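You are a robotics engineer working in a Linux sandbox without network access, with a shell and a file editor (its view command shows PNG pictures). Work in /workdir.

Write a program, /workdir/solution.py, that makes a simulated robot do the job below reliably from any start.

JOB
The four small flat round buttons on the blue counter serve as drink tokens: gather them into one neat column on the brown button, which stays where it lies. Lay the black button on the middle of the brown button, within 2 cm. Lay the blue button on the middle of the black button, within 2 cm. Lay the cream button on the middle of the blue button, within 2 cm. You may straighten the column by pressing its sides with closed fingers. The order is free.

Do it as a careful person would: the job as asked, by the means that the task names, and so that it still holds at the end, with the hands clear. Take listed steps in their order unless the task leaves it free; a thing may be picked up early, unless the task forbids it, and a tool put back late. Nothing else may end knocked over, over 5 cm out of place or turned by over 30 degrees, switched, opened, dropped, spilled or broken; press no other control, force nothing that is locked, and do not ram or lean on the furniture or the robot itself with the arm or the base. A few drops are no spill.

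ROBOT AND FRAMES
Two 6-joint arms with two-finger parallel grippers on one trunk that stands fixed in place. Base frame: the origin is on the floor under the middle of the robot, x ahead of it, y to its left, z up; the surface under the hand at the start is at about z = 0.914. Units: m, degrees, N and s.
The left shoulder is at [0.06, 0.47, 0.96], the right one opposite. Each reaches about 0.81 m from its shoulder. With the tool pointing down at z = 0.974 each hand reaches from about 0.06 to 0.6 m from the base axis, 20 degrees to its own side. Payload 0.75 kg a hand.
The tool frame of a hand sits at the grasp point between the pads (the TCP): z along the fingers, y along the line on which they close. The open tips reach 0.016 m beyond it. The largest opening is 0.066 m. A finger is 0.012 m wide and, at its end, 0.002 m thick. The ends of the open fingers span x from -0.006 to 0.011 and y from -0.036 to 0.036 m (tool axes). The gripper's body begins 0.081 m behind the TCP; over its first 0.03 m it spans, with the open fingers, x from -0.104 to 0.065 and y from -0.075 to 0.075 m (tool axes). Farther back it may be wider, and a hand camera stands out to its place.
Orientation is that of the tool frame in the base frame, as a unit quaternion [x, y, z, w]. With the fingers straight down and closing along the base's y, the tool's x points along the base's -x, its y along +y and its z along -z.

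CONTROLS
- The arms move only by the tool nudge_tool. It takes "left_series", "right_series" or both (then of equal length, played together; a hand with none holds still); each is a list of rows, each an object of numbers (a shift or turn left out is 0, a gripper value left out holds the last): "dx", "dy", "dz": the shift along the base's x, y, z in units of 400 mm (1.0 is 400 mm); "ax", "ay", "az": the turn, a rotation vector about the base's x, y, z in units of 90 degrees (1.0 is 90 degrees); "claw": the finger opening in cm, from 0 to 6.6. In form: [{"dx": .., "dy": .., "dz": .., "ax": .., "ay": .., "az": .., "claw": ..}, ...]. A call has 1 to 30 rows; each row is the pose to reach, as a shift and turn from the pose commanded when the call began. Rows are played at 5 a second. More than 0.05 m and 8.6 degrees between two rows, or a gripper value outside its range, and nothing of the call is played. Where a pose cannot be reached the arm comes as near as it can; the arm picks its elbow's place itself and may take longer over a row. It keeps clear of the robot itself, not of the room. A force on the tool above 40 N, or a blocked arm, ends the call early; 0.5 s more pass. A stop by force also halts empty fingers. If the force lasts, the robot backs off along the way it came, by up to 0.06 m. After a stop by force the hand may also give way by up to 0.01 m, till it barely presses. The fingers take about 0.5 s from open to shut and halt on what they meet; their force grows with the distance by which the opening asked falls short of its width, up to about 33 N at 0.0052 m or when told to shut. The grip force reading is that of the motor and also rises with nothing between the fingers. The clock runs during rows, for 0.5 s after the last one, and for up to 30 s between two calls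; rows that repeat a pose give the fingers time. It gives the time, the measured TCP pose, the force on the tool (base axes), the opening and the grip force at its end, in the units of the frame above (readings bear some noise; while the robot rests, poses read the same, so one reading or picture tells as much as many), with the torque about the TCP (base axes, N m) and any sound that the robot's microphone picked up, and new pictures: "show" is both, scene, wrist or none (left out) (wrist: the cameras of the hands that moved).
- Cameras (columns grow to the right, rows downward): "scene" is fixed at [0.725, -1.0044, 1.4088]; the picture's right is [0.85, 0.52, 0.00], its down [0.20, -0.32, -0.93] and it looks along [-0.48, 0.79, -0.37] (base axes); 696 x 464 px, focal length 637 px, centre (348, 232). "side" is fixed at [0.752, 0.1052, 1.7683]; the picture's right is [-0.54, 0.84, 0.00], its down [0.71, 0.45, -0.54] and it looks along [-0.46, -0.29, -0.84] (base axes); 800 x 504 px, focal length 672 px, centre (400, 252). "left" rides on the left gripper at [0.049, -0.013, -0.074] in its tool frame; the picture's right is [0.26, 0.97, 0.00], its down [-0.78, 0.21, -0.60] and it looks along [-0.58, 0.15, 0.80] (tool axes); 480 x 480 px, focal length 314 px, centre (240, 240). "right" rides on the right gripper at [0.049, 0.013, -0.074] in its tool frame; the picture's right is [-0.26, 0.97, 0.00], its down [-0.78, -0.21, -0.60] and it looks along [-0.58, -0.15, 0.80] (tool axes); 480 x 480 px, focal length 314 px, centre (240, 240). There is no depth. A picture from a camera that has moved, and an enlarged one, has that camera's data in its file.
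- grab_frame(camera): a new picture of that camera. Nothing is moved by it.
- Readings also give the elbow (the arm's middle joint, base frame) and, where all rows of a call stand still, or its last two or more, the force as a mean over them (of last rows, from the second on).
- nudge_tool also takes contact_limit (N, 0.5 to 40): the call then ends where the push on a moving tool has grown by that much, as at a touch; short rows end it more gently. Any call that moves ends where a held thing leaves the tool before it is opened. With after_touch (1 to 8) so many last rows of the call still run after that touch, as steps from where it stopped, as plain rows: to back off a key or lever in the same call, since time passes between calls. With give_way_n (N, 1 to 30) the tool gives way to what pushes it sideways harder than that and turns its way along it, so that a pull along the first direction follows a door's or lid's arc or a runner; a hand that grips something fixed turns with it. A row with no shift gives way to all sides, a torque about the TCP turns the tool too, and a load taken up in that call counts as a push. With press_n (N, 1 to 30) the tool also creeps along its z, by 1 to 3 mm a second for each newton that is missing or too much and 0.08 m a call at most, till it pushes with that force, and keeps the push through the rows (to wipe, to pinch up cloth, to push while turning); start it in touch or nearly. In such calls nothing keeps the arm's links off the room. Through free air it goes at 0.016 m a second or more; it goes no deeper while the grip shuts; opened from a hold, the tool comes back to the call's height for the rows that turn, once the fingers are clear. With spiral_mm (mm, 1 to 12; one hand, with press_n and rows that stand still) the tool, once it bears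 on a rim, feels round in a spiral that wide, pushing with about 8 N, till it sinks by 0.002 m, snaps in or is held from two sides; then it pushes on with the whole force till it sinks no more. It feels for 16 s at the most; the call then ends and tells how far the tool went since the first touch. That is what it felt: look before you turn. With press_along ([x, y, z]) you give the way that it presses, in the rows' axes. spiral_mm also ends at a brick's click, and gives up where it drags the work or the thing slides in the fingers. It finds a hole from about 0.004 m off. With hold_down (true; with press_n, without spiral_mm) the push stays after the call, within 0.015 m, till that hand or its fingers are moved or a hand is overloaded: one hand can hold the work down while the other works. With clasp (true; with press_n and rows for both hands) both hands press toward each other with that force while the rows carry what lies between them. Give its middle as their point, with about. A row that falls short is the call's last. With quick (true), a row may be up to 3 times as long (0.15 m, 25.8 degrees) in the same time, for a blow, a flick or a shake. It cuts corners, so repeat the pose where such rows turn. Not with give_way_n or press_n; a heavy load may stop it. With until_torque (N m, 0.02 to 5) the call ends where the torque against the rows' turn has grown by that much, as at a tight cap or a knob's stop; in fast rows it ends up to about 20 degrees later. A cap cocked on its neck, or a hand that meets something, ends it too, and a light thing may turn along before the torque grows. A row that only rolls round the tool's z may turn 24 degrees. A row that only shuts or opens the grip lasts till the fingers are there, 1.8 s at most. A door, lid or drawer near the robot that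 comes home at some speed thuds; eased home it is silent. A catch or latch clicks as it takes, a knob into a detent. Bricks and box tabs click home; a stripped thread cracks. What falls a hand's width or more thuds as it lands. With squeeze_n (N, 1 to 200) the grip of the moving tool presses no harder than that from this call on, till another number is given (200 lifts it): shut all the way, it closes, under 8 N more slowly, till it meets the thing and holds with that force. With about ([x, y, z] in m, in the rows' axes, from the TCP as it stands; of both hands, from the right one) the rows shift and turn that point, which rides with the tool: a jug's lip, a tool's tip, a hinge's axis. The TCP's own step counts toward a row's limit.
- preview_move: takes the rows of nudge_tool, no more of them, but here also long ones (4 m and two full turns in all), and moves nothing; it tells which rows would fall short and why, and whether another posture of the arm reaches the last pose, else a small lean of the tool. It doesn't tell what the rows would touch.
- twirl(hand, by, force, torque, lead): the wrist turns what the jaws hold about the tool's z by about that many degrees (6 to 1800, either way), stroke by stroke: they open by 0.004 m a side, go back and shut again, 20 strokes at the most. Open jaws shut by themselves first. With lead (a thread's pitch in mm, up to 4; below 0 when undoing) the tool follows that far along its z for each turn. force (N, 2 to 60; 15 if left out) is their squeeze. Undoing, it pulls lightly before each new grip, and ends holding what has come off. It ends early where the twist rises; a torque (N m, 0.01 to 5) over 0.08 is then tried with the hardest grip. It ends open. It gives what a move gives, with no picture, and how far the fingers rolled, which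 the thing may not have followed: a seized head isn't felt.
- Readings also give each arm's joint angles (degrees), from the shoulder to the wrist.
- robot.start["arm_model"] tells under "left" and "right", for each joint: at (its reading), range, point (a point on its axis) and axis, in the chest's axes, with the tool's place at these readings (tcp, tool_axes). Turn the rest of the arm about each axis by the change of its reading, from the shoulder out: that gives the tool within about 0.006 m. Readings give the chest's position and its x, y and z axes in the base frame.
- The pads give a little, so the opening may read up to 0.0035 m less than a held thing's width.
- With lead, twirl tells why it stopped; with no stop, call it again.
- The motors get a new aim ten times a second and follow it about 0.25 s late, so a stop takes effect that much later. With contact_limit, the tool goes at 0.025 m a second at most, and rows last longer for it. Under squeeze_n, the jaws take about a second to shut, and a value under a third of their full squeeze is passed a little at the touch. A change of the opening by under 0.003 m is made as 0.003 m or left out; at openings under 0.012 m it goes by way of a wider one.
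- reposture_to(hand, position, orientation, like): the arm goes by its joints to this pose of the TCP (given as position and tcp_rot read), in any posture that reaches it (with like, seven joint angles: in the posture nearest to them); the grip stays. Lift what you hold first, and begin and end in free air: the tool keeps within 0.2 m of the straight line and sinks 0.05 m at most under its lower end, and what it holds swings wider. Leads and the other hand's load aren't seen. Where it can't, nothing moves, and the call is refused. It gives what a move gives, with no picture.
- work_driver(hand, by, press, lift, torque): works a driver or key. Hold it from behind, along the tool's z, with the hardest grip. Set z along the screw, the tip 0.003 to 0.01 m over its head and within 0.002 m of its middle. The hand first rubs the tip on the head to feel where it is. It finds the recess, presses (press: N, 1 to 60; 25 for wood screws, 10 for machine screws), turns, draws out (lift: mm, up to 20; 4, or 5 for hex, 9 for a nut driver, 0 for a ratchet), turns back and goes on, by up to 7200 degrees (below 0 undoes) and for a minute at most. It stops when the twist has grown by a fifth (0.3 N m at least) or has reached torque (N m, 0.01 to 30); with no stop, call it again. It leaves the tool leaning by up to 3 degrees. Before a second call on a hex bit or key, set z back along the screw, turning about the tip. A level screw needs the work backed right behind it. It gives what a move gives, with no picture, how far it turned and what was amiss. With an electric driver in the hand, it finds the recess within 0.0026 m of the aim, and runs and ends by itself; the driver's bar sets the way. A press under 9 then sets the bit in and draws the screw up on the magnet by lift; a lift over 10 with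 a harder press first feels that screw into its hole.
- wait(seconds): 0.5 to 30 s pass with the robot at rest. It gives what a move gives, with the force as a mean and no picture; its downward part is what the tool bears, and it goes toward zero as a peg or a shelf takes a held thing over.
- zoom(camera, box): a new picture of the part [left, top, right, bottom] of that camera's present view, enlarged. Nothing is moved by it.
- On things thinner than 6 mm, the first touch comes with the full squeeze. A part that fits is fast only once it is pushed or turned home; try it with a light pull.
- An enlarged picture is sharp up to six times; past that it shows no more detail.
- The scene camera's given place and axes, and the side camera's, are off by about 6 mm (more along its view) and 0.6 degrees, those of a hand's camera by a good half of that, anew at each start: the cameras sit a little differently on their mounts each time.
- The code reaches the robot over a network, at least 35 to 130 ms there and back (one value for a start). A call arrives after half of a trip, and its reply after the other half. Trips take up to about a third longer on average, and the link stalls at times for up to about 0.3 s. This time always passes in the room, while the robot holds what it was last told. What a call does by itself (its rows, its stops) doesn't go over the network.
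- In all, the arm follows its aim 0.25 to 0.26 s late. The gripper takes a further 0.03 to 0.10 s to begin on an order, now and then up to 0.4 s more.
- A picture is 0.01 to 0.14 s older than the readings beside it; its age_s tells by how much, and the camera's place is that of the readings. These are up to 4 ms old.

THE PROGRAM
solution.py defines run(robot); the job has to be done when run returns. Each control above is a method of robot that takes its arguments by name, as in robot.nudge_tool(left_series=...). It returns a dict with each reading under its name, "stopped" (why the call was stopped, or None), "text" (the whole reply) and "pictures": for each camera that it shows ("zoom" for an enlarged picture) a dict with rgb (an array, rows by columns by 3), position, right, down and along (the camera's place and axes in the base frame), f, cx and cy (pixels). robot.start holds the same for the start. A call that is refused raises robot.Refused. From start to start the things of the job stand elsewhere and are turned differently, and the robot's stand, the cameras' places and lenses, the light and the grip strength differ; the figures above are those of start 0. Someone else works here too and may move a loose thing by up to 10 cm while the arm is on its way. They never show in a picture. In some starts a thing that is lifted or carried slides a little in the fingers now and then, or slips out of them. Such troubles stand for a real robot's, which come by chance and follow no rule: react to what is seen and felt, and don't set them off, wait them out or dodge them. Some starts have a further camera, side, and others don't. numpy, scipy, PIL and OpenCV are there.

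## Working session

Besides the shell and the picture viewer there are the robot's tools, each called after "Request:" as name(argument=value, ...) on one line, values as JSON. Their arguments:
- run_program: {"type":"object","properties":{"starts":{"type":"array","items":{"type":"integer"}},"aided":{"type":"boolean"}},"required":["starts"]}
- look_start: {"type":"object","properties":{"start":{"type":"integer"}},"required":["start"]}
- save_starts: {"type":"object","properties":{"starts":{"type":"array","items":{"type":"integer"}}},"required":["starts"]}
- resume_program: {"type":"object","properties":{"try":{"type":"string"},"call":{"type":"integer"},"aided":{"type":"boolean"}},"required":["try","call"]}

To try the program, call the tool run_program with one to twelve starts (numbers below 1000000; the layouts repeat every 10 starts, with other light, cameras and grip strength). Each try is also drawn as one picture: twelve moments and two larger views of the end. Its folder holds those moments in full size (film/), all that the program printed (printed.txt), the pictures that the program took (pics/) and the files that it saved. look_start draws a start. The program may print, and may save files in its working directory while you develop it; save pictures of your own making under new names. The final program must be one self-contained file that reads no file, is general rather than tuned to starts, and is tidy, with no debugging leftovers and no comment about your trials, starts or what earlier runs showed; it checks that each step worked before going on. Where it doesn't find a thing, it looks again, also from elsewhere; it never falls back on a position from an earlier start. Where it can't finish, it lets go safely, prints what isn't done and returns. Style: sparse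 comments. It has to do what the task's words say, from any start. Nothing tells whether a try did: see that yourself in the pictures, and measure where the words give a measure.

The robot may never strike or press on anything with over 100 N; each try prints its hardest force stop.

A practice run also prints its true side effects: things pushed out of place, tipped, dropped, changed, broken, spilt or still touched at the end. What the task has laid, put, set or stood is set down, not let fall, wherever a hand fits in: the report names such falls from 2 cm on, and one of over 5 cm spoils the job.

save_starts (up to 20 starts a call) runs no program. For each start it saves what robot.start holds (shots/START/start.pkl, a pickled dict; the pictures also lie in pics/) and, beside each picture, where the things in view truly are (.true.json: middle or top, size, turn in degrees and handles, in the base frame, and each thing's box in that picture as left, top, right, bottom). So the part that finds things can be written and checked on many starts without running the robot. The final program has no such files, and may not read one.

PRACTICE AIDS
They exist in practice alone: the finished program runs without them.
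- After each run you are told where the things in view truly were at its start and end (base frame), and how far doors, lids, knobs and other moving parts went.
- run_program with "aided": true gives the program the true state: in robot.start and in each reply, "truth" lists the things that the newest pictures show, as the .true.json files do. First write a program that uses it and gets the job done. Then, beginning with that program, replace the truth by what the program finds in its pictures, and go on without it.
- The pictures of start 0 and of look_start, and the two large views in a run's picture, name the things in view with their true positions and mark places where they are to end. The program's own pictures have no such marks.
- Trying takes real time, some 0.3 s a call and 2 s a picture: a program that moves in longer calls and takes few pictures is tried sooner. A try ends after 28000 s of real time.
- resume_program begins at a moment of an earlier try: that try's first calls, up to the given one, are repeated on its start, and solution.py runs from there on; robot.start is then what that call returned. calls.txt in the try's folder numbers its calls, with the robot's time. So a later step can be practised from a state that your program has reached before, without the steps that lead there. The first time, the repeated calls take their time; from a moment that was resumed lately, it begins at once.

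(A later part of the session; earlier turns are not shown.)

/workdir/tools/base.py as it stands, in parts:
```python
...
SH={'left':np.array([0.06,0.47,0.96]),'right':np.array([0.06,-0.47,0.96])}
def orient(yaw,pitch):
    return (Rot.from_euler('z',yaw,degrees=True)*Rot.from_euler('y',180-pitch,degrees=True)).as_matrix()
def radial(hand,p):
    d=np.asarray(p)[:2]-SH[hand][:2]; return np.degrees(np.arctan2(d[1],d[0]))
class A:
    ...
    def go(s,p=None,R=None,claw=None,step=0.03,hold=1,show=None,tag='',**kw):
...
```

View /workdir/runs/002_start0/film.png

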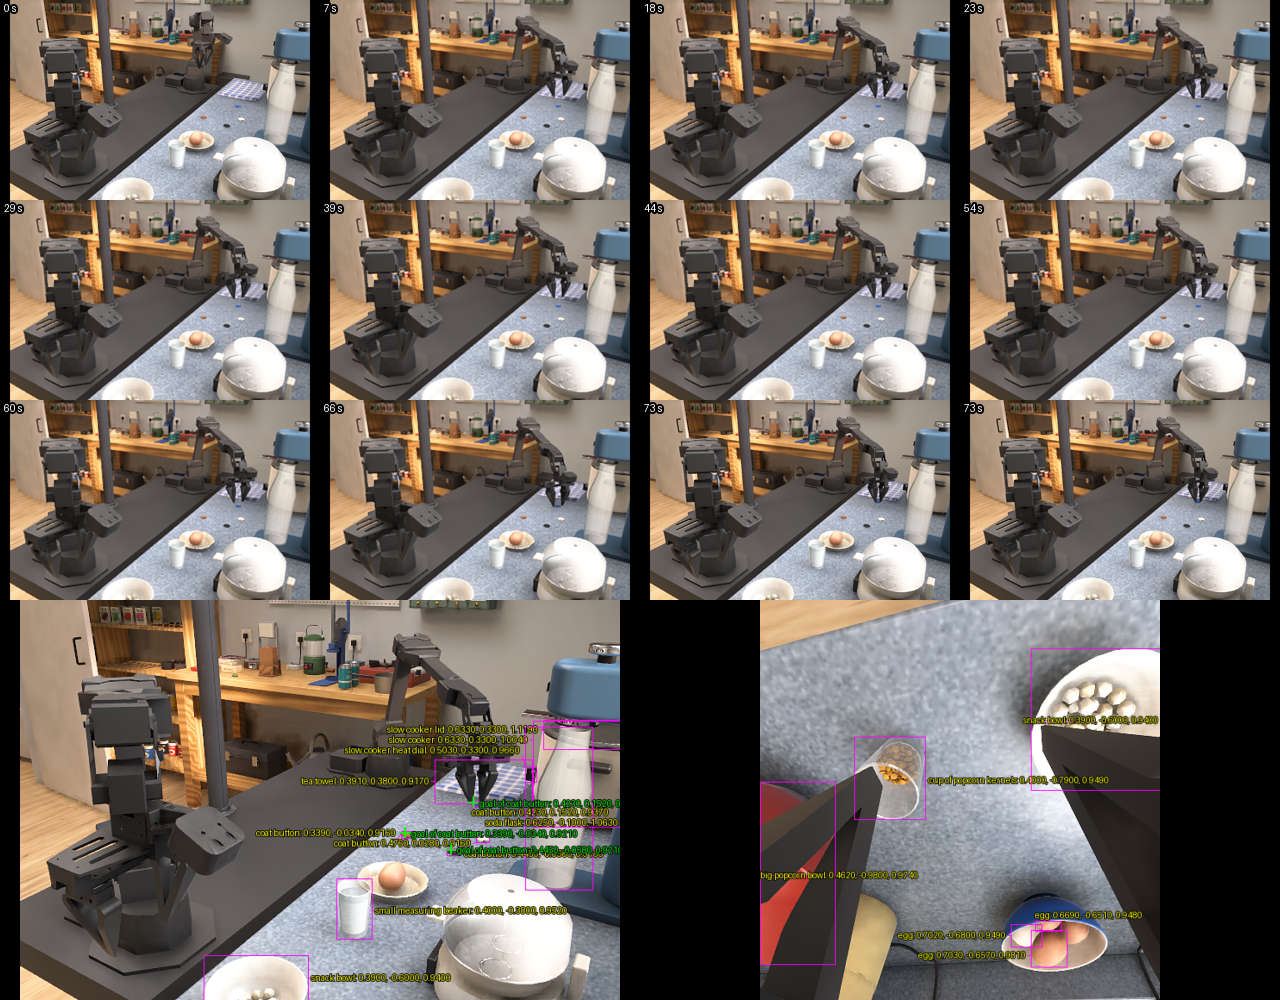

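```bash
cd /workdir; cat > tools/world.py <<'E'
import numpy as np
# true layouts, for offline checks only: black, brown, blue, cream, (dx,dy) of the furniture
LAY={0:((.445,-.058),(.339,-.034),(.426,.152),(.476,.028),(0,0)),1:((.422,-.067),(.328,.046),(.406,.182),(.482,.074),(0,0)),
2:((.417,-.065),(.388,.065),(.463,.137),(.479,.004),(0,0)),3:((.45,-.135),(.312,.023),(.438,.106),(.468,.004),(0,0)),
4:((.456,.003),(.422,.12),(.481,.231),(.576,.122),(0,.1)),5:((.465,-.097),(.397,-.028),(.456,.102),(.489,-.022),(0,-.1)),
6:((.47,-.008),(.375,.033),(.463,.157),(.553,.089),(0,0)),7:((.5,-.26),(.315,-.144),(.406,-.001),(.576,-.171),(0,-.2)),
8:((.427,.002),(.38,.178),(.479,.197),(.516,.103),(0,.1)),9:((.496,-.177),(.448,.046),(.507,.134),(.542,-.125),(.05,-.05))}
NAMES=('black','brown','blue','cream')
def box(P,lo,hi): return np.linalg.norm(np.maximum(0,np.maximum(np.array(lo)-P,P-np.array(hi))),axis=-1)
def cyl(P,c,rx,ry,z0,z1):
    d=P[...,:2]-c; n=np.linalg.norm(d,axis=-1); k=np.linalg.norm(d/[rx,ry],axis=-1)
    return np.hypot(np.maximum(0,n*(1-1/k)),np.maximum(0,np.maximum(z0-P[...,2],P[...,2]-z1)))
def dists(P,lay):
    P=P-[*LAY[lay][4],0]
    return dict(flask=cyl(P,(.625,-.1),.04,.04,.93,1.2),sbase=box(P,(.56,-.165,.9),(.8,-.035,.934)),shead=box(P,(.575,-.15,1.21),(.8,-.05,1.3)),
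      lever=box(P,(.545,-.115,1.2),(.6,-.085,1.216)),scol=box(P,(.70,-.15,.9),(.8,-.05,1.3)),cooker=cyl(P,(.633,.33),.12,.147,.9,1.11),handle=box(P,(.59,.15,1.045),(.675,.2,1.068)),
      dial=box(P,(.493,.305,.94),(.52,.355,.992)),dish=cyl(P,(.4,-.24),.06,.06,.9,.936),egg=cyl(P,(.4,-.24),.022,.028,.9,.96),beaker=cyl(P,(.4,-.38),.026,.026,.9,.989),
      towel=box(P,(.293,.242,.9),(.486,.518,.922)),eggcooker=cyl(P,(.62,-.388),.09,.09,.9,1.07))
def grid(lo,hi,s=0.01): return np.stack(np.meshgrid(*[np.linspace(a,b,int(np.ceil((b-a)/s))+1) for a,b in zip(lo,hi)]),-1).reshape(-1,3)
HAND=np.vstack([grid((-.03,-.078,-.11),(.035,.078,-.07)),grid((-.107,-.022,-.135),(-.03,.022,-.095)),grid((.03,-.03,-.1),(.065,.03,-.07)),grid((-.035,-.04,-.235),(.035,.04,-.11)),
  grid((-.028,-.062,-.07),(.028,.062,-.045)),grid((-.015,-.04,-.045),(.02,.04,-.015)),grid((-.003,-.025,-.015),(.01,.025,.01))])
E
cat > tools/a4.py <<'E'
import sys; sys.path.insert(0,'tools')
from base import *; from world import *
for lay in range(10):
  for n,b in zip(NAMES,LAY[lay]):
    for h in ('left','right'):
      out=[]
      for pitch in (15,25,35):
        row=[]
        for dy in (-30,0,30):
            R=orient(radial(h,b)+dy,pitch); p=np.r_[b,0.914]-R@[0.005,0,0.016]+[0,0,0.002]
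            w=np.linalg.norm(p-0.2*R[:,2]-SH[h])
            c=min(((v.min(),k) for z in (0,0.03,0.06) for k,v in dists(HAND@R.T+p+[0,0,z],lay).items() if k!='towel'))
            row.append(f"{c[0]*100:3.0f}" if w<0.585 else '  -')
            if dy==0: k=c[1]; w0=w
        out.append(''.join(row)+f" {w0:.2f} {k[:6]:6s}")
      if w0<0.57: print(lay,f'{n:5s}',h[0],' | '.join(out))
E
python3 tools/a4.py
```

```text
0 black l   -  -  - 0.62 lever  |   -  -  - 0.59 lever  |   7  9  8 0.55 sbase 
0 black r   6  6  7 0.54 dish   |   5  5  5 0.50 dish   |   4  3  3 0.46 dish  
0 brown l  14 14 12 0.55 dish   |  14 15 13 0.51 dish   |  15 15 13 0.48 dish  
0 brown r   9  8  8 0.50 dish   |   9  7  7 0.46 dish   |   8  6  5 0.42 dish  
0 blue  l   5  6  8 0.46 cooker |   5  7  9 0.43 cooker |   4  8 10 0.39 cooker
0 cream l   -  8  - 0.58 flask  |   6  9  9 0.54 handle |   6  9 10 0.51 handle
0 cream r   -  -  - 0.62 sbase  |   -  6  - 0.58 sbase  |   8  7  4 0.55 sbase 
1 black l   -  -  - 0.62 dish   |   -  9  - 0.58 dish   |   8  9  8 0.55 dish  
1 black r   5  6  6 0.52 dish   |   5  4  4 0.48 dish   |   4  3  2 0.44 dish  
1 brown l  19 19 19 0.48 lever  |  18 20 20 0.44 cooker |  17 20 20 0.41 dial  
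1 brown r  16 16 16 0.56 dish   |  15 14 14 0.52 dish   |  15 13 12 0.48 dish  
1 blue  l   6  7  7 0.43 cooker |   5  7  9 0.39 dial   |   5  7 10 0.36 dial  
1 cream l   5  5  8 0.55 handle |   5  6  8 0.52 handle |   4  7 10 0.48 handle
2 black l   -  -  - 0.61 dish   |   -  9  - 0.58 dish   |   9 10  8 0.54 dish  
2 black r   6  6  6 0.52 dish   |   5  4  4 0.48 dish   |   4  3  2 0.44 dish  
2 brown l  13 14 15 0.50 handle |  12 15 16 0.46 handle |  11 15 17 0.42 cooker
2 brown r   -  -  - 0.60 sbase  |  16 14 11 0.56 sbase  |  15 14 11 0.53 dish  
2 blue  l   3  4  5 0.50 cooker |   3  5  7 0.46 cooker |   3  5  8 0.43 cooker
2 cream l   -  -  - 0.60 flask  |   6  8  8 0.56 sbase  |   7  8  9 0.52 sbase 
2 cream r   -  -  - 0.60 sbase  |   7  5  4 0.57 sbase  |   7  6  4 0.53 sbase 
3 black r   1  2  2 0.49 egg    |   1  1  1 0.45 egg    |   1  0  0 0.42 egg   
3 brown l  18 18 17 0.49 dish   |  20 20 18 0.45 dish   |  19 21 19 0.42 dish  
3 brown r  14 14 14 0.53 dish   |  14 13 12 0.49 dish   |  13 11 11 0.45 dish  
3 blue  l   7  8  8 0.50 cooker |   6  9 10 0.46 cooker |   6  9 12 0.43 cooker
3 cream l   -  -  - 0.59 flask  |   7  9  8 0.55 sbase  |   7  9 10 0.52 sbase 
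3 cream r   -  -  - 0.60 sbase  |   8  6  5 0.56 sbase  |   8  7  5 0.52 sbase 
4 black l   -  -  - 0.59 dish   |   6  6  5 0.55 dish   |   6  6  5 0.51 dish  
4 black r   -  -  - 0.59 egg    |   3  3  3 0.55 egg    |   2  2  2 0.52 egg   
4 brown l  11 10 10 0.48 lever  |  12 13 12 0.44 lever  |  12 14 14 0.41 sbase 
4 blue  l   3  4  3 0.46 cooker |   3  4  5 0.43 cooker |   3  5  8 0.39 cooker
4 cream l   -  -  - 0.59 flask  |   2  3  2 0.56 sbase  |   1  3  2 0.52 sbase 
5 black r   8  6  6 0.53 sbase  |   8  7  6 0.49 sbase  |   9  7  6 0.45 sbase 
5 brown l  12 13 14 0.57 handle |  11 13 15 0.54 cooker |  10 13 16 0.50 cooker
5 brown r  13 13 12 0.53 handle |  15 14 11 0.49 sbase  |  16 14 10 0.46 sbase 
5 blue  l   1  1  2 0.52 cooker |   1  2  4 0.48 cooker |   0  2  5 0.44 dial  
5 cream l   -  -  - 0.62 handle |   -  -  - 0.59 handle |   3  6  9 0.55 handle
5 cream r   -  -  - 0.59 handle |   7  7  6 0.56 handle |   9  7  4 0.52 sbase 
6 black l   -  -  - 0.60 flask  |   6  8  8 0.56 sbase  |   7  8  9 0.53 sbase 
6 black r   -  -  - 0.59 sbase  |   7  6  5 0.55 sbase  |   8  6  4 0.52 sbase 
6 brown l  14 14 14 0.52 lever  |  15 17 17 0.48 lever  |  14 17 17 0.44 handle
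6 brown r  14 14 12 0.57 sbase  |  13 13 12 0.53 dish   |  12 11 10 0.49 dish  
6 blue  l   2  3  5 0.49 cooker |   2  4  6 0.45 cooker |   2  4  8 0.41 cooker
6 cream l   -  -  - 0.60 handle |   0  0  2 0.56 handle |   0  1  4 0.52 handle
7 black r   1  3  1 0.47 flask  |   3  4  2 0.43 flask  |   5  5  3 0.39 sbase 
7 brown l   -  -  - 0.64 cooker |   -  -  - 0.60 cooker |  16 19 22 0.56 dial  
7 brown r  18 16 17 0.40 dish   |  18 15 15 0.36 dish   |  18 14 14 0.32 dish  
7 blue  l   5  6  6 0.56 dial   |   3  6  7 0.52 dial   |   2  6  8 0.48 dial  
7 blue  r   6  6  7 0.56 cooker |   8  8  8 0.52 cooker |  11 10  9 0.48 cooker
7 cream r   2  2  0 0.57 flask  |   3  2  0 0.53 sbase  |   3  1  0 0.50 sbase 
8 black l   7  5  5 0.57 dish   |   7  6  5 0.53 dish   |   8  6  5 0.49 dish  
8 black r   4  4  4 0.57 egg    |   3  3  3 0.53 egg    |   2  2  1 0.50 dish  
8 brown l  13 15 14 0.42 cooker |  13 15 16 0.38 cooker |  12 15 18 0.34 cooker
8 blue  l   4  6  5 0.48 handle |   4  7  6 0.44 cooker |   4  7  9 0.40 cooker
8 cream l   3  3  4 0.56 flask  |   5  5  4 0.52 sbase  |   5  6  5 0.48 sbase 
9 black r   2  2  3 0.50 dish   |   1  2  1 0.46 egg    |   1  1  0 0.43 egg   
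9 brown l  10 12 12 0.55 cooker |  10 12 14 0.51 cooker |   9 12 15 0.47 cooker
9 brown r   -  -  - 0.62 cooker |   - 14  - 0.58 cooker |  17 15 11 0.54 sbase 
9 blue  l   2  2  3 0.53 cooker |   2  3  4 0.50 cooker |   1  4  6 0.46 cooker
9 cream r   1  4  2 0.57 flask  |   4  4  2 0.53 lever  |   4  3  3 0.49 dish  
```

```bash
cd /workdir; cat tools/base.py tools/world.py > solution.py; cat >> solution.py <<'E'
def run(robot):
    log=[]
    arms={h:A(robot,h,log) for h in ('left','right')}
    B=[np.array(t['centre']) for t in robot.start['truth'] if t['name']=='coat button']
    lay=min(LAY,key=lambda l:sum(min(np.linalg.norm(b[:2]-c) for b in B) for c in LAY[l][:4]))
    log.append(dict(tag='start',reply=dict(robot.start),lay=lay))
    def park(h):
        s=1 if h=='left' else -1
        a=arms[h]
        a.go([a.cp[0],a.cp[1],max(a.cp[2],1.06)],tag='up')
        a.go([0.28,s*0.38,1.12],orient(-s*10,10),claw=6.6,tag='park')
    park('left');park('right')
    for h,s in (('left',1),('right',-1)):
        a=arms[h]
        for x,y,z,yaw,pit in ((0.29,0.38,0.22,-10,10),(0.29,0.28,0.22,-15,10),(0.28,0.18,0.22,-10,10),(0.27,0.09,0.2,-10,10),(0.27,0.09,0.2,-45,10),(0.26,0.08,0.11,-45,25),(0.27,0.18,0.11,-20,25),(0.28,0.3,0.12,-40,25)):
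            a.go([x,s*y,0.914+z],orient(s*yaw,pit),show='wrist',tag='survey')
        for n,b in zip(NAMES,LAY[lay]):
            B=[np.array(t['centre']) for t in a.last['truth'] if t['name']=='coat button']
            c=min(B,key=lambda c:np.linalg.norm(c[:2]-b))
            if np.linalg.norm(c[:2]-b)>0.005: print('MOVED',n,b,B); continue
            best=(0,)
            for pitch in (15,25,32):
                for dy in (-30,0,30):
                    R=orient(radial(h,b)+dy,pitch); p=np.r_[b,0.914]-R@[0.006,0,0.016]
                    if np.linalg.norm(p-0.2*R[:,2]-SH[h]+[0,0,0.04])>0.575: continue
                    cl=min(v.min() for z in (0,0.04,0.08) for k,v in dists(HAND@R.T+p+[0,0,z],lay).items() if k!='towel')
                    best=max(best,(min(cl,0.05)-abs(dy)*1e-4-abs(pitch-22)*2e-4,pitch,dy,R,p),key=lambda t:t[0])
            if best[0]<0.012: continue
            _,pitch,dy,R,p=best
            print(h,n,best[:3])
            out=R[:,2]*[1,1,0]; out/=np.linalg.norm(out)
            a.go(p-0.07*out+[0,0,0.09],R,claw=4.4,show='wrist',tag='far '+n)
            a.go(p+[0,0,0.06],show='wrist',tag='hi '+n)
            a.go(p+[0,0,0.025]+(a.cp-a.p),show='wrist',tag='lo '+n)
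            a.go(p+[0,0,0.012]+(a.cp-a.p),tag='d')
            for k in range(14):
                z=a.p[2]
                a.go(a.cp-[0,0,0.002],tag='step',hold=0)
                if z-a.p[2]<0.0005: break
            a.go(a.cp-[0,0,0.002],show='wrist',tag='touch '+n)
            print('   TOUCH',h,n,'tcp-nominal',np.round((a.p-p)*1000,1))
            a.go(p+[0,0,0.08],tag='up')
            a.go(p-0.1*out+[0,0,0.1],tag='back')
        park(h)
    pickle.dump(log,open('log.pkl','wb'))
E
```

```text
(no output)
```

Request:
run_program(starts=[20,21,22,23,24,25,26,27,28,29], aided=true)

```text
start 20: the program ran to its end; ended at 137 s after 115 calls; force stops 0; side effects: none; picture: runs/003_start20/film.png
truly, at the start (base frame, m): coat button middle [0.445, -0.058, 0.916], turned 11.0 degrees; coat button middle [0.339, -0.034, 0.916], turned -119.0 degrees; coat button middle [0.426, 0.152, 0.916], turned -105.0 degrees; coat button middle [0.476, 0.028, 0.916], turned -112.0 degrees; cup of popcorn kernels middle [0.4, -0.79, 0.949], turned 90.0 degrees; snack bowl middle [0.39, -0.6, 0.94], turned 90.0 degrees; slow cooker heat dial middle [0.503, 0.33, 0.966], turned to 210.0 degrees (shut 210.0, open 0.0); tea towel middle [0.391, 0.38, 0.917], its own corners [[0.486, 0.518, 0.915], [0.48, 0.519, 0.917], [0.48, 0.509, 0.918], [0.483, 0.507, 0.919]], 27% lying open; big popcorn bowl middle [0.462, -0.98, 0.974], turned 90.0 degrees; tub drawer middle [0.513, -0.655, 0.76], slid to 0.0 (shut 0.0, open 0.4); small measuring beaker middle [0.4, -0.38, 0.952], turned 90.0 degrees; egg middle [0.669, -0.651, 0.948], turned -161.0 degrees; slow cooker lid middle [0.633, 0.33, 1.119], turned -90.0 degrees; egg middle [0.703, -0.657,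 0.981], turned -42.0 degrees; egg middle [0.702, -0.68, 0.949], turned 89.0 degrees; cereal bowl middle [0.7, -0.65, 0.948], turned 90.0 degrees
truly, at the end (base frame, m): coat button middle [0.445, -0.058, 0.916], turned 11.0 degrees; coat button middle [0.339, -0.034, 0.916], turned -119.0 degrees; coat button middle [0.426, 0.152, 0.916], turned -105.0 degrees; coat button middle [0.476, 0.028, 0.916], turned -112.0 degrees; small measuring beaker middle [0.4, -0.38, 0.952], turned 90.0 degrees; tea towel middle [0.391, 0.38, 0.917], its own corners [[0.486, 0.518, 0.915], [0.48, 0.519, 0.917], [0.48, 0.509, 0.918], [0.483, 0.507, 0.919]], 27% lying open; egg middle [0.4, -0.24, 0.939], turned 90.0 degrees; egg dish middle [0.4, -0.24, 0.925], turned 90.0 degrees; slow cooker heat dial middle [0.503, 0.33, 0.966], turned to 210.0 degrees (shut 210.0, open 0.0); egg cooker start button middle [0.533, -0.388, 0.936], slid to -0.0 (shut 0.0, open 0.002); snack bowl middle [0.39, -0.6, 0.94], turned 90.0 degrees; egg cooker lid middle [0.618, -0.4, 1.045], turned to -0.0 degrees (shut 0.0, open 100.0); slow cooker lid middle [0.633, 0.33, 1.119], turned -90.0 degrees; egg cooker middle [0.626, -0.4, 0.956], turned -90.0 degrees; slow cooker middle [0.633, 0.33, 1.004], turned -90.0 degrees; soda maker sealing collar middle [0.613, -0.1, 1.208], slid to 0.0 (shut 0.0, open 0.008)
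truly, parts that move: slow cooker heat dial turns from 210 (shut) to 0 (open) degrees: 210 at the start, 210 to 210 on the way, 210 at the end; tub drawer slides from 0 (shut) to 400 (open) mm: 0 at the start, 0 to 0 on the way, 0 at the end; egg cooker start button slides from 0 (shut) to 2 (open) mm: -0 at the start, -0 to -0 on the way, -0 at the end; egg cooker lid turns from 0 (shut) to 100 (open) degrees: -0 at the start, -0 to -0 on the way, -0 at the end; linen top drawer slides from 0 (shut) to 400 (open) mm: -0 at the start, -0 to -0 on the way, -0 at the end; soda maker sealing collar slides from 0 (shut) to 8 (open) mm: 0 at the start, 0 to 0 on the way, 0 at the end; canning drawer slides from 0 (shut) to 400 (open) mm: 0 at the start, 0 to 0 on the way, 0 at the end; soda maker gas button slides from 0 (shut) to 11 (open) mm: -0 at the start, -0 to -0 on the way, -0 at the end
5  6.9] rerr=[ 0.3 -0.9 -0.4] F=[3.8, 4.8, 15.0] w=0.0437 g=0.0 stop=None
touch brown t=117.3 cmd=[ 0.3383 -0.0332  0.9218] err=[ 0.5 -0.3  8.9] rerr=[ 0.5 -0.9 -0.4] F=[3.0, 3.1, 15.4] w=0.0437 g=0.1 stop=None
   TOUCH right brown tcp-nominal [ 0.5  1.6 -0.3]
up         t=118.7 cmd=[ 0.3383 -0.0351  1.011 ] err=[ -1.4  -1.9 -19.4] rerr=[-2.1  0.6 -0.5] F=[-0.6, -1.6, -9.5] w=0.0439 g=0.1 stop=None
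back       t=120.2 cmd=[ 0.2844 -0.1193  1.031 ] err=[ 3.5  3.8 -7.6] rerr=[-1.1 -0.  -0.5] F=[9.6, 13.3, 1.6] w=0.0439 g=0.0 stop=None
right cream (0.048, 32, 0)
far cream  t=122.2 cmd=[ 0.4289 -0.0283  1.0207] err=[-2.3 -1.8 -3.9] rerr=[-0.5 -0.2 -0.1] F=[-14.6, -16.1, -6.6] w=0.0439 g=0.1 stop=None
hi cream   t=123.5 cmd=[0.4738 0.0254 0.9907] err=[-2.1 -1.3 -3.6] rerr=[-0.6 -0.  -0.3] F=[-20.2, -22.4, -7.3] w=0.0439 g=0.1 stop=None
lo cream   t=124.7 cmd=[0.476  0.0267 0.9594] err=[-1.3  0.1  3.5] rerr=[-0.1 -0.4 -0.3] F=[4.2, 5.0, 6.5] w=0.0439 g=0.0 stop=None
d          t=125.6 cmd=[0.4751 0.0253 0.9392] err=[-1.4 -1.   1.6] rerr=[-0.3 -0.3 -0.3] F=[4.3, 5.7, 6.4] w=0.0439 g=0.0 stop=None
step       t=126.4 cmd=[0.4751 0.0253 0.9372] err=[-1.  -0.6  2.2] rerr=[-0.3 -0.3 -0.3] F=[1.1, 2.5, 5.2] w=0.0439 g=0.0 stop=None
step       t=127.1 cmd=[0.4751 0.0253 0.9352] err=[-0.9 -0.6  1.1] rerr=[-0.2 -0.4 -0.3] F=[4.1, 4.8, 6.0] w=0.0439 g=0.3 stop=None
step       t=127.9 cmd=[0.4751 0.0253 0.9332] err=[-0.9 -0.3  0.6] rerr=[-0.4 -0.3 -0.3] F=[-1.7, -3.6, 5.0] w=0.0439 g=0.1 stop=None
step       t=128.6 cmd=[0.4751 0.0253 0.9312] err=[-1.  -0.6 -0.4] rerr=[-0.3 -0.3 -0.3] F=[3.8, 5.8, 6.0] w=0.0439 g=0.1 stop=None
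step       t=129.3 cmd=[0.4751 0.0253 0.9292] err=[-0.8 -0.3  1.5] rerr=[-0.1 -0.4 -0.3] F=[6.6, 7.4, 10.9] w=0.0439 g=0.1 stop=None
touch cream t=130.3 cmd=[0.4751 0.0253 0.9272] err=[-0.4  0.   3.6] rerr=[ 0.  -0.7 -0.3] F=[5.0, 7.3, 10.4] w=0.0439 g=0.2 stop=None
   TOUCH right cream tcp-nominal [ 0.9 -0.1  0.1]
up         t=131.6 cmd=[0.4738 0.0254 1.0107] err=[ -0.5  -0.7 -17.4] rerr=[-1.1  0.5 -0.4] F=[-13.5, -17.9, -9.1] w=0.0439 g=0.1 stop=None
back       t=133.2 cmd=[ 0.4097 -0.0513  1.0307] err=[  2.1   1.3 -19.3] rerr=[-1.9  0.9 -0.3] F=[15.7, 17.5, 3.9] w=0.0439 g=0.1 stop=None
up         t=134.1 cmd=[ 0.4097 -0.0513  1.06  ] err=[  1.2  -0.3 -25.4] rerr=[-2.2  1.1 -0.5] F=[-0.3, -2.2, -9.8] w=0.0439 g=0.2 stop=None
park       t=137.2 cmd=[ 0.28 -0.38  1.12] err=[6.4 2.7 0. ] rerr=[-0.9 -0.1 -0.1] F=[10.3, 5.2, 7.9] w=0.066 g=0.0 stop=None

start 21: the program ran to its end; ended at 124 s after 95 calls; force stops 0; side effects: none; picture: runs/003_start21/film.png
truly, at the start (base frame, m): coat button middle [0.422, -0.067, 0.916], turned 115.0 degrees; coat button middle [0.328, 0.046, 0.916], turned -85.0 degrees; coat button middle [0.406, 0.182, 0.916], turned 112.0 degrees; coat button middle [0.482, 0.074, 0.916], turned -122.0 degrees; snack bowl middle [0.39, -0.6, 0.94], turned 90.0 degrees; cup of popcorn kernels middle [0.4, -0.79, 0.949], turned 90.0 degrees; slow cooker heat dial middle [0.503, 0.33, 0.966], turned to 210.0 degrees (shut 210.0, open 0.0); tea towel middle [0.391, 0.38, 0.917], its own corners [[0.485, 0.518, 0.915], [0.48, 0.519, 0.917], [0.48, 0.509, 0.918], [0.483, 0.508, 0.919]], 27% lying open; small measuring beaker middle [0.4, -0.38, 0.952], turned 90.0 degrees; big popcorn bowl middle [0.462, -0.98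, 0.974], turned 90.0 degrees; egg middle [0.67, -0.651, 0.948], turned -161.0 degrees; tub drawer middle [0.513, -0.655, 0.76], slid to 0.0 (shut 0.0, open 0.4); egg middle [0.703, -0.657, 0.981], turned -42.0 degrees; egg middle [0.702, -0.68, 0.949], turned 89.0 degrees; egg cooker start button middle [0.533, -0.388, 0.936], slid to -0.0 (shut 0.0, open 0.002); cereal bowl middle [0.7, -0.65, 0.948], turned 90.0 degrees
truly, at the end (base frame, m): coat button middle [0.422, -0.067, 0.916], turned 115.0 degrees; coat button middle [0.328, 0.046, 0.916], turned -85.0 degrees; coat button middle [0.406, 0.182, 0.916], turned 112.0 degrees; coat button middle [0.482, 0.074, 0.916], turned -122.0 degrees; small measuring beaker middle [0.4, -0.38, 0.952], turned 90.0 degrees; tea towel middle [0.391, 0.38, 0.917], its own corners [[0.485, 0.518, 0.915], [0.48, 0.519, 0.917], [0.48, 0.509, 0.918], [0.483, 0.508, 0.919]], 27% lying open; egg middle [0.4, -0.24, 0.939], turned 90.0 degrees; egg dish middle [0.4, -0.24, 0.925], turned 90.0 degrees; slow cooker heat dial middle [0.503, 0.33, 0.966], turned to 210.0 degrees (shut 210.0, open 0.0); snack bowl middle [0.39, -0.6, 0.94], turned 90.0 degrees; egg cooker start button middle [0.533, -0.388, 0.936], slid to -0.0 (shut 0.0, open 0.002); egg cooker lid middle [0.618, -0.4, 1.045], turned to -0.0 degrees (shut 0.0, open 100.0); slow cooker lid middle [0.633, 0.33, 1.119], turned -90.0 degrees; slow cooker middle [0.633, 0.33, 1.004], turned -90.0 degrees; egg cooker middle [0.626, -0.4, 0.956], turned -90.0 degrees; linen top drawer middle [0.513, 0.311, 0.76], slid to -0.0 (shut 0.0, open 0.4)
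truly, parts that move: slow cooker heat dial turns from 210 (shut) to 0 (open) degrees: 210 at the start, 210 to 210 on the way, 210 at the end; tub drawer slides from 0 (shut) to 400 (open) mm: 0 at the start, 0 to 0 on the way, 0 at the end; egg cooker start button slides from 0 (shut) to 2 (open) mm: -0 at the start, -0 to -0 on the way, -0 at the end; egg cooker lid turns from 0 (shut) to 100 (open) degrees: -0 at the start, -0 to -0 on the way, -0 at the end; linen top drawer slides from 0 (shut) to 400 (open) mm: -0 at the start, -0 to -0 on the way, -0 at the end; soda maker sealing collar slides from 0 (shut) to 8 (open) mm: 0 at the start, 0 to 0 on the way, 0 at the end; canning drawer slides from 0 (shut) to 400 (open) mm: 0 at the start, 0 to 0 on the way, 0 at the end; soda maker gas button slides from 0 (shut) to 11 (open) mm: -0 at the start, -0 to -0 on the way, -0 at the end
  -0.6  7.1] rerr=[-0.  -0.6 -0. ] F=[8.5, 8.0, 15.1] w=0.0438 g=0.1 stop=None
touch black t=103.0 cmd=[ 0.4241 -0.0659  0.9235] err=[-1.  -0.6  9.1] rerr=[ 0.3 -0.7  0. ] F=[6.3, 6.6, 16.6] w=0.0438 g=0.0 stop=None
   TOUCH right black tcp-nominal [-0.  -0.7  1.6]
up         t=104.4 cmd=[ 0.4231 -0.0658  1.011 ] err=[ -0.4  -1.6 -18.6] rerr=[-1.7  1.  -0.1] F=[-2.4, -3.1, -7.3] w=0.0441 g=0.1 stop=None
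back       t=106.0 cmd=[ 0.3563 -0.1402  1.031 ] err=[  2.8   1.6 -11.9] rerr=[-1.6  0.8 -0.2] F=[12.3, 13.4, 4.3] w=0.0441 g=0.1 stop=None
right brown (0.0494, 25, 0)
far brown  t=107.9 cmd=[ 0.2951 -0.0173  1.021 ] err=[ 0.9 -4.2 -4.1] rerr=[-0.7 -0.  -0.8] F=[-5.2, -14.5, -2.7] w=0.0441 g=0.1 stop=None
hi brown   t=109.3 cmd=[0.3274 0.0448 0.991 ] err=[ 1.1 -0.8 -1.4] rerr=[-0.4 -0.3 -0.8] F=[-10.5, -19.3, -5.4] w=0.0441 g=0.1 stop=None
lo brown   t=110.5 cmd=[0.3263 0.0456 0.9575] err=[ 0.5 -1.7  4.6] rerr=[-0.1 -0.6 -0.5] F=[1.9, 2.0, 5.8] w=0.0441 g=0.0 stop=None
d          t=111.5 cmd=[0.3269 0.0466 0.9384] err=[ 0.1 -2.1  3.4] rerr=[-0.2 -0.6 -0.4] F=[1.9, 1.5, 6.6] w=0.0441 g=0.1 stop=None
step       t=112.3 cmd=[0.3269 0.0466 0.9364] err=[-0.1 -2.6  2.3] rerr=[-0.2 -0.5 -0.4] F=[1.4, 2.8, 6.4] w=0.0441 g=0.0 stop=None
step       t=113.1 cmd=[0.3269 0.0466 0.9344] err=[-0.3 -2.4  2.8] rerr=[-0.2 -0.5 -0.4] F=[0.7, 0.9, 5.5] w=0.0441 g=0.1 stop=None
step       t=114.0 cmd=[0.3269 0.0466 0.9324] err=[ 0.  -2.2  2.7] rerr=[-0.2 -0.6 -0.4] F=[1.7, 1.4, 7.1] w=0.0441 g=0.0 stop=None
step       t=114.8 cmd=[0.3269 0.0466 0.9304] err=[-0.3 -1.9  2.8] rerr=[-0.2 -0.5 -0.4] F=[0.0, 0.8, 5.6] w=0.0441 g=0.1 stop=None
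step       t=115.6 cmd=[0.3269 0.0466 0.9284] err=[-0.2 -1.7  4.4] rerr=[-0.2 -0.6 -0.4] F=[2.3, 2.9, 10.4] w=0.0438 g=0.1 stop=None
touch brown t=116.6 cmd=[0.3269 0.0466 0.9264] err=[-0.2 -1.6  6.3] rerr=[-0.1 -0.5 -0.3] F=[4.5, 7.1, 14.2] w=0.0438 g=0.0 stop=None
   TOUCH right brown tcp-nominal [-0.7  0.2  1.7]
up         t=118.0 cmd=[0.3274 0.0448 1.011 ] err=[ -1.8  -2.9 -28.2] rerr=[-2.8  0.7 -0.5] F=[0.8, 2.6, -8.8] w=0.0441 g=0.1 stop=None
back       t=119.6 cmd=[ 0.2813 -0.0439  1.031 ] err=[  1.4   1.4 -13.6] rerr=[-2.   0.5 -0.5] F=[8.8, 17.2, 3.2] w=0.0441 g=0.1 stop=None
up         t=120.6 cmd=[ 0.2813 -0.0439  1.06  ] err=[  1.8   2.4 -17.1] rerr=[-2.3  0.5 -0.7] F=[1.8, 0.6, -8.3] w=0.0441 g=0.0 stop=None
park       t=123.8 cmd=[ 0.28 -0.38  1.12] err=[1.4 1.  0.8] rerr=[-1.   0.5 -0.1] F=[5.1, 5.2, -1.8] w=0.066 g=0.1 stop=None

start 22: the program ran to its end; ended at 146 s after 113 calls; force stops 0; side effects: none; picture: runs/003_start22/film.png
truly, at the start (base frame, m): coat button middle [0.417, -0.065, 0.916], turned 77.0 degrees; coat button middle [0.388, 0.065, 0.916], turned -16.0 degrees; coat button middle [0.463, 0.137, 0.916], turned 102.0 degrees; coat button middle [0.479, 0.004, 0.916], turned -156.0 degrees; slow cooker heat dial middle [0.503, 0.33, 0.966], turned to 210.0 degrees (shut 210.0, open 0.0); tea towel middle [0.391, 0.38, 0.917], its own corners [[0.485, 0.518, 0.915], [0.48, 0.519, 0.917], [0.48, 0.509, 0.918], [0.483, 0.508, 0.919]], 27% lying open; egg middle [0.4, -0.24, 0.939], turned 90.0 degrees; egg dish middle [0.4, -0.24, 0.925], turned 90.0 degrees; slow cooker lid middle [0.633, 0.33, 1.119], turned -90.0 degrees; slow cooker middle [0.633, 0.33, 1.004], turned -90.0 degrees; small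 measuring beaker middle [0.4, -0.38, 0.952], turned 90.0 degrees; soda maker sealing collar middle [0.613, -0.1, 1.208], slid to 0.0 (shut 0.0, open 0.008); linen top drawer middle [0.513, 0.311, 0.76], slid to -0.0 (shut 0.0, open 0.4); soda flask middle [0.625, -0.1, 1.063], turned 90.0 degrees; soda maker gas button middle [0.65, -0.1, 1.313], slid to -0.0 (shut 0.0, open 0.011); canning drawer middle [0.513, -0.172, 0.76], slid to 0.0 (shut 0.0, open 0.4)
truly, at the end (base frame, m): coat button middle [0.417, -0.065, 0.916], turned 77.0 degrees; coat button middle [0.388, 0.065, 0.916], turned -16.0 degrees; coat button middle [0.463, 0.137, 0.916], turned 102.0 degrees; coat button middle [0.479, 0.004, 0.916], turned -156.0 degrees; small measuring beaker middle [0.4, -0.38, 0.952], turned 90.0 degrees; tea towel middle [0.391, 0.38, 0.917], its own corners [[0.485, 0.518, 0.915], [0.48, 0.519, 0.917], [0.48, 0.509, 0.918], [0.483, 0.508, 0.919]], 27% lying open; egg middle [0.4, -0.24, 0.939], turned 90.0 degrees; egg dish middle [0.4, -0.24, 0.925], turned 90.0 degrees; slow cooker heat dial middle [0.503, 0.33, 0.966], turned to 210.0 degrees (shut 210.0, open 0.0); snack bowl middle [0.39, -0.6, 0.94], turned 90.0 degrees; egg cooker start button middle [0.533, -0.388, 0.936], slid to -0.0 (shut 0.0, open 0.002); egg cooker lid middle [0.618, -0.4, 1.045], turned to -0.0 degrees (shut 0.0, open 100.0); slow cooker lid middle [0.633, 0.33, 1.119], turned -90.0 degrees; slow cooker middle [0.633, 0.33, 1.004], turned -90.0 degrees; egg cooker middle [0.626, -0.4, 0.956], turned -90.0 degrees; soda maker sealing collar middle [0.613, -0.1, 1.208], slid to 0.0 (shut 0.0, open 0.008)
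truly, parts that move: slow cooker heat dial turns from 210 (shut) to 0 (open) degrees: 210 at the start, 210 to 210 on the way, 210 at the end; soda maker sealing collar slides from 0 (shut) to 8 (open) mm: 0 at the start, 0 to 0 on the way, 0 at the end; linen top drawer slides from 0 (shut) to 400 (open) mm: -0 at the start, -0 to -0 on the way, -0 at the end; soda maker gas button slides from 0 (shut) to 11 (open) mm: -0 at the start, -0 to -0 on the way, -0 at the end; canning drawer slides from 0 (shut) to 400 (open) mm: 0 at the start, 0 to 0 on the way, 0 at the end; egg cooker lid turns from 0 (shut) to 100 (open) degrees: -0 at the start, -0 to -0 on the way, -0 at the end; egg cooker start button slides from 0 (shut) to 2 (open) mm: -0 at the start, -0 to -0 on the way, -0 at the end
  1.8  0.2] F=[11.9, 20.1, 5.1] w=0.0441 g=0.0 stop=None
right cream (0.048, 32, 0)
far cream  t=125.9 cmd=[ 0.4304 -0.051   1.0207] err=[-2.9 -0.3  0.6] rerr=[0.4 0.6 0.7] F=[-1.8, -1.1, 4.2] w=0.0441 g=0.0 stop=None
hi cream   t=127.4 cmd=[0.4768 0.0015 0.9907] err=[-2.3 -2.9 -4.3] rerr=[0.2 1.  0.7] F=[-18.1, -19.9, -7.0] w=0.0441 g=0.0 stop=None
lo cream   t=128.7 cmd=[0.479  0.0043 0.9601] err=[ 0.1 -1.9  1.9] rerr=[0.5 0.6 0.6] F=[4.6, 4.9, 6.7] w=0.0441 g=0.1 stop=None
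d          t=129.7 cmd=[0.4767 0.0034 0.9408] err=[ 0.  -1.3  2.6] rerr=[0.6 0.5 0.6] F=[5.2, 4.6, 6.7] w=0.0441 g=0.1 stop=None
step       t=130.6 cmd=[0.4767 0.0034 0.9388] err=[-0.7 -1.9  2.1] rerr=[0.5 0.7 0.6] F=[3.2, 3.0, 6.1] w=0.0441 g=0.1 stop=None
step       t=131.4 cmd=[0.4767 0.0034 0.9368] err=[-0.7 -2.   2. ] rerr=[0.5 0.7 0.5] F=[6.7, 5.7, 7.1] w=0.0441 g=0.1 stop=None
step       t=132.2 cmd=[0.4767 0.0034 0.9348] err=[-0.8 -1.8  3.4] rerr=[0.6 0.6 0.5] F=[3.9, 5.0, 6.7] w=0.0441 g=0.0 stop=None
step       t=133.1 cmd=[0.4767 0.0034 0.9328] err=[-0.8 -2.3  3.2] rerr=[0.6 0.6 0.5] F=[4.1, 5.0, 7.0] w=0.0441 g=0.1 stop=None
step       t=133.9 cmd=[0.4767 0.0034 0.9308] err=[-1.1 -2.5  3.3] rerr=[0.6 0.6 0.5] F=[4.5, 4.9, 7.4] w=0.0441 g=0.0 stop=None
step       t=134.8 cmd=[0.4767 0.0034 0.9288] err=[-1.  -2.3  2.6] rerr=[0.5 0.7 0.5] F=[0.2, 0.7, 5.0] w=0.0441 g=0.0 stop=None
step       t=135.6 cmd=[0.4767 0.0034 0.9268] err=[-1.2 -2.7  2.5] rerr=[0.5 0.7 0.5] F=[6.0, 5.0, 6.1] w=0.0441 g=0.0 stop=None
step       t=136.4 cmd=[0.4767 0.0034 0.9248] err=[-1.4 -2.5  3.6] rerr=[0.6 0.6 0.5] F=[4.2, 6.1, 6.4] w=0.0441 g=0.1 stop=None
step       t=137.3 cmd=[0.4767 0.0034 0.9228] err=[-1.2 -2.3  5.2] rerr=[0.6 0.5 0.5] F=[4.9, 4.9, 9.4] w=0.0441 g=0.0 stop=None
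touch cream t=138.3 cmd=[0.4767 0.0034 0.9208] err=[-0.6 -1.8  7. ] rerr=[0.8 0.5 0.5] F=[4.8, 6.1, 11.6] w=0.0441 g=0.1 stop=None
   TOUCH right cream tcp-nominal [-0.7  0.1 -2.9]
up         t=139.8 cmd=[0.4768 0.0015 1.0107] err=[ -2.2   0.  -27. ] rerr=[-1.4  2.3  0.7] F=[-5.8, -5.5, -9.2] w=0.0441 g=0.1 stop=None
back       t=141.4 cmd=[ 0.4105 -0.0735  1.0307] err=[ -1.1  -0.7 -14.1] rerr=[-0.9  1.9  0.5] F=[13.8, 16.5, 3.7] w=0.0441 g=0.0 stop=None
up         t=142.4 cmd=[ 0.4105 -0.0735  1.06  ] err=[ -1.4  -2.6 -19.4] rerr=[-1.2  2.2  0.5] F=[-1.5, -1.0, -9.6] w=0.0441 g=0.0 stop=None
park       t=145.7 cmd=[ 0.28 -0.38  1.12] err=[ 3.5 -1.   4.2] rerr=[ 0.7  0.3 -0. ] F=[9.6, 5.4, 6.9] w=0.0659 g=0.1 stop=None

start 23: the program ran to its end; ended at 132 s after 101 calls; force stops 0; side effects: none; picture: runs/003_start23/film.png
truly, at the start (base frame, m): coat button middle [0.45, -0.135, 0.916], turned -105.0 degrees; coat button middle [0.312, 0.023, 0.916], turned -74.0 degrees; coat button middle [0.438, 0.106, 0.916], turned 167.0 degrees; coat button middle [0.468, 0.004, 0.916], turned -111.0 degrees; egg middle [0.4, -0.24, 0.939], turned 90.0 degrees; egg dish middle [0.4, -0.24, 0.925], turned 90.0 degrees; small measuring beaker middle [0.4, -0.38, 0.952], turned 90.0 degrees; soda maker sealing collar middle [0.613, -0.1, 1.208], slid to 0.0 (shut 0.0, open 0.008); soda flask middle [0.625, -0.1, 1.063], turned 90.0 degrees; egg cooker start button middle [0.533, -0.388, 0.936], slid to -0.0 (shut 0.0, open 0.002); tea towel middle [0.391, 0.38, 0.917], its own corners [[0.486, 0.518, 0.915], [0.48, 0.519, 0.917], [0.48, 0.509, 0.918], [0.483, 0.507, 0.919]], 27% lying open; egg cooker lid middle [0.618, -0.4, 1.045], turned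 to -0.0 degrees (shut 0.0, open 100.0); soda maker gas button middle [0.65, -0.1, 1.313], slid to -0.0 (shut 0.0, open 0.011); canning drawer middle [0.513, -0.172, 0.76], slid to 0.0 (shut 0.0, open 0.4); soda maker middle [0.68, -0.1, 1.104], turned -90.0 degrees; egg cooker middle [0.626, -0.4, 0.956], turned -90.0 degrees
truly, at the end (base frame, m): coat button middle [0.45, -0.135, 0.916], turned -105.0 degrees; coat button middle [0.312, 0.023, 0.916], turned -74.0 degrees; coat button middle [0.438, 0.106, 0.916], turned 167.0 degrees; coat button middle [0.468, 0.004, 0.916], turned -111.0 degrees; small measuring beaker middle [0.4, -0.38, 0.952], turned 90.0 degrees; tea towel middle [0.391, 0.38, 0.917], its own corners [[0.486, 0.518, 0.915], [0.48, 0.519, 0.917], [0.48, 0.509, 0.918], [0.483, 0.507, 0.919]], 27% lying open; egg middle [0.4, -0.24, 0.939], turned 90.0 degrees; egg dish middle [0.4, -0.24, 0.925], turned 90.0 degrees; snack bowl middle [0.39, -0.6, 0.94], turned 90.0 degrees; egg cooker start button middle [0.533, -0.388, 0.936], slid to -0.0 (shut 0.0, open 0.002); egg cooker lid middle [0.618, -0.4, 1.045], turned to -0.0 degrees (shut 0.0, open 100.0); slow cooker lid middle [0.633, 0.33, 1.119], turned -90.0 degrees; egg cooker middle [0.626, -0.4, 0.956], turned -90.0 degrees; slow cooker middle [0.633, 0.33, 1.004], turned -90.0 degrees; soda maker sealing collar middle [0.613, -0.1, 1.208], slid to 0.0 (shut 0.0, open 0.008); soda flask middle [0.625, -0.1, 1.063], turned 90.0 degrees
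truly, parts that move: soda maker sealing collar slides from 0 (shut) to 8 (open) mm: 0 at the start, 0 to 0 on the way, 0 at the end; egg cooker start button slides from 0 (shut) to 2 (open) mm: -0 at the start, -0 to -0 on the way, -0 at the end; egg cooker lid turns from 0 (shut) to 100 (open) degrees: -0 at the start, -0 to -0 on the way, -0 at the end; soda maker gas button slides from 0 (shut) to 11 (open) mm: -0 at the start, -0 to -0 on the way, -0 at the end; canning drawer slides from 0 (shut) to 400 (open) mm: 0 at the start, 0 to 0 on the way, 0 at the end; linen top drawer slides from 0 (shut) to 400 (open) mm: -0 at the start, -0 to -0 on the way, -0 at the end; slow cooker heat dial turns from 210 (shut) to 0 (open) degrees: 210 at the start, 210 to 210 on the way, 210 at the end
       t=109.0 cmd=[0.3114 0.0244 0.9335] err=[-0.2 -2.3  3.1] rerr=[0.3 0.8 0.2] F=[1.7, 3.2, 5.1] w=0.0441 g=0.1 stop=None
step       t=109.9 cmd=[0.3114 0.0244 0.9315] err=[ 0.1 -2.   3.4] rerr=[0.5 0.7 0.3] F=[2.1, 2.4, 5.8] w=0.0441 g=0.1 stop=None
step       t=110.8 cmd=[0.3114 0.0244 0.9295] err=[ 0.  -2.3  3.7] rerr=[0.5 0.7 0.3] F=[1.6, 2.6, 5.5] w=0.0441 g=0.1 stop=None
step       t=111.6 cmd=[0.3114 0.0244 0.9275] err=[ 0.  -2.4  4.7] rerr=[0.4 0.7 0.4] F=[2.3, 3.9, 9.6] w=0.0441 g=0.0 stop=None
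step       t=112.4 cmd=[0.3114 0.0244 0.9255] err=[ 0.1 -2.2  6.6] rerr=[0.5 0.5 0.5] F=[2.1, 5.0, 13.1] w=0.0438 g=0.1 stop=None
touch brown t=113.5 cmd=[0.3114 0.0244 0.9235] err=[ 0.1 -2.1  8.6] rerr=[0.5 0.5 0.5] F=[2.6, 3.5, 14.6] w=0.0438 g=0.0 stop=None
   TOUCH right brown tcp-nominal [0.1 0.5 1.1]
up         t=114.9 cmd=[0.3114 0.0218 1.011 ] err=[ -1.5  -0.9 -21.2] rerr=[-1.8  1.9  0.6] F=[-1.6, -0.4, -8.1] w=0.0441 g=0.2 stop=None
back       t=116.6 cmd=[ 0.2659 -0.0672  1.031 ] err=[-0.1  1.1 -9.1] rerr=[-1.   1.5  0.5] F=[7.4, 14.7, 4.7] w=0.0441 g=0.1 stop=None
right cream (0.0494, 25, 0)
far cream  t=118.7 cmd=[ 0.4215 -0.0501  1.021 ] err=[-3.2 -1.1 -0.9] rerr=[0.3 0.9 0.8] F=[-11.9, -14.5, -6.8] w=0.0441 g=0.1 stop=None
hi cream   t=120.1 cmd=[0.4671 0.003  0.991 ] err=[-2.9 -1.4 -3.3] rerr=[0.1 1.  0.8] F=[-19.5, -20.8, -6.5] w=0.0441 g=0.0 stop=None
lo cream   t=121.3 cmd=[0.4701 0.0044 0.9594] err=[-3.2 -0.3  0.8] rerr=[0.4 0.7 0.6] F=[3.0, 4.4, 6.2] w=0.0441 g=0.1 stop=None
d          t=122.4 cmd=[0.4703 0.0033 0.9422] err=[-2.4 -1.4  0.3] rerr=[0.3 0.8 0.6] F=[1.8, 3.6, 4.4] w=0.0441 g=0.1 stop=None
step       t=123.2 cmd=[0.4703 0.0033 0.9402] err=[-1.9 -1.   2. ] rerr=[0.3 0.7 0.5] F=[0.8, 3.2, 6.1] w=0.0441 g=0.1 stop=None
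touch cream t=124.2 cmd=[0.4703 0.0033 0.9382] err=[-2.1 -1.2  0.3] rerr=[0.2 0.8 0.5] F=[-2.1, -2.6, 3.6] w=0.0441 g=0.0 stop=None
   TOUCH right cream tcp-nominal [ 1.1 -0.9  7.5]
up         t=125.7 cmd=[0.4671 0.003  1.011 ] err=[-0.3 -2.1 -3.9] rerr=[0.1 1.  0.6] F=[-18.5, -23.0, -9.0] w=0.0441 g=0.1 stop=None
back       t=127.3 cmd=[ 0.4019 -0.0728  1.031 ] err=[  1.7   0.4 -14.7] rerr=[-1.   1.9  0.4] F=[13.1, 15.3, 3.8] w=0.0441 g=0.1 stop=None
up         t=128.3 cmd=[ 0.4019 -0.0728  1.06  ] err=[  1.    0.1 -17.9] rerr=[-1.2  2.1  0.5] F=[-0.6, -1.6, -8.1] w=0.0441 g=0.0 stop=None
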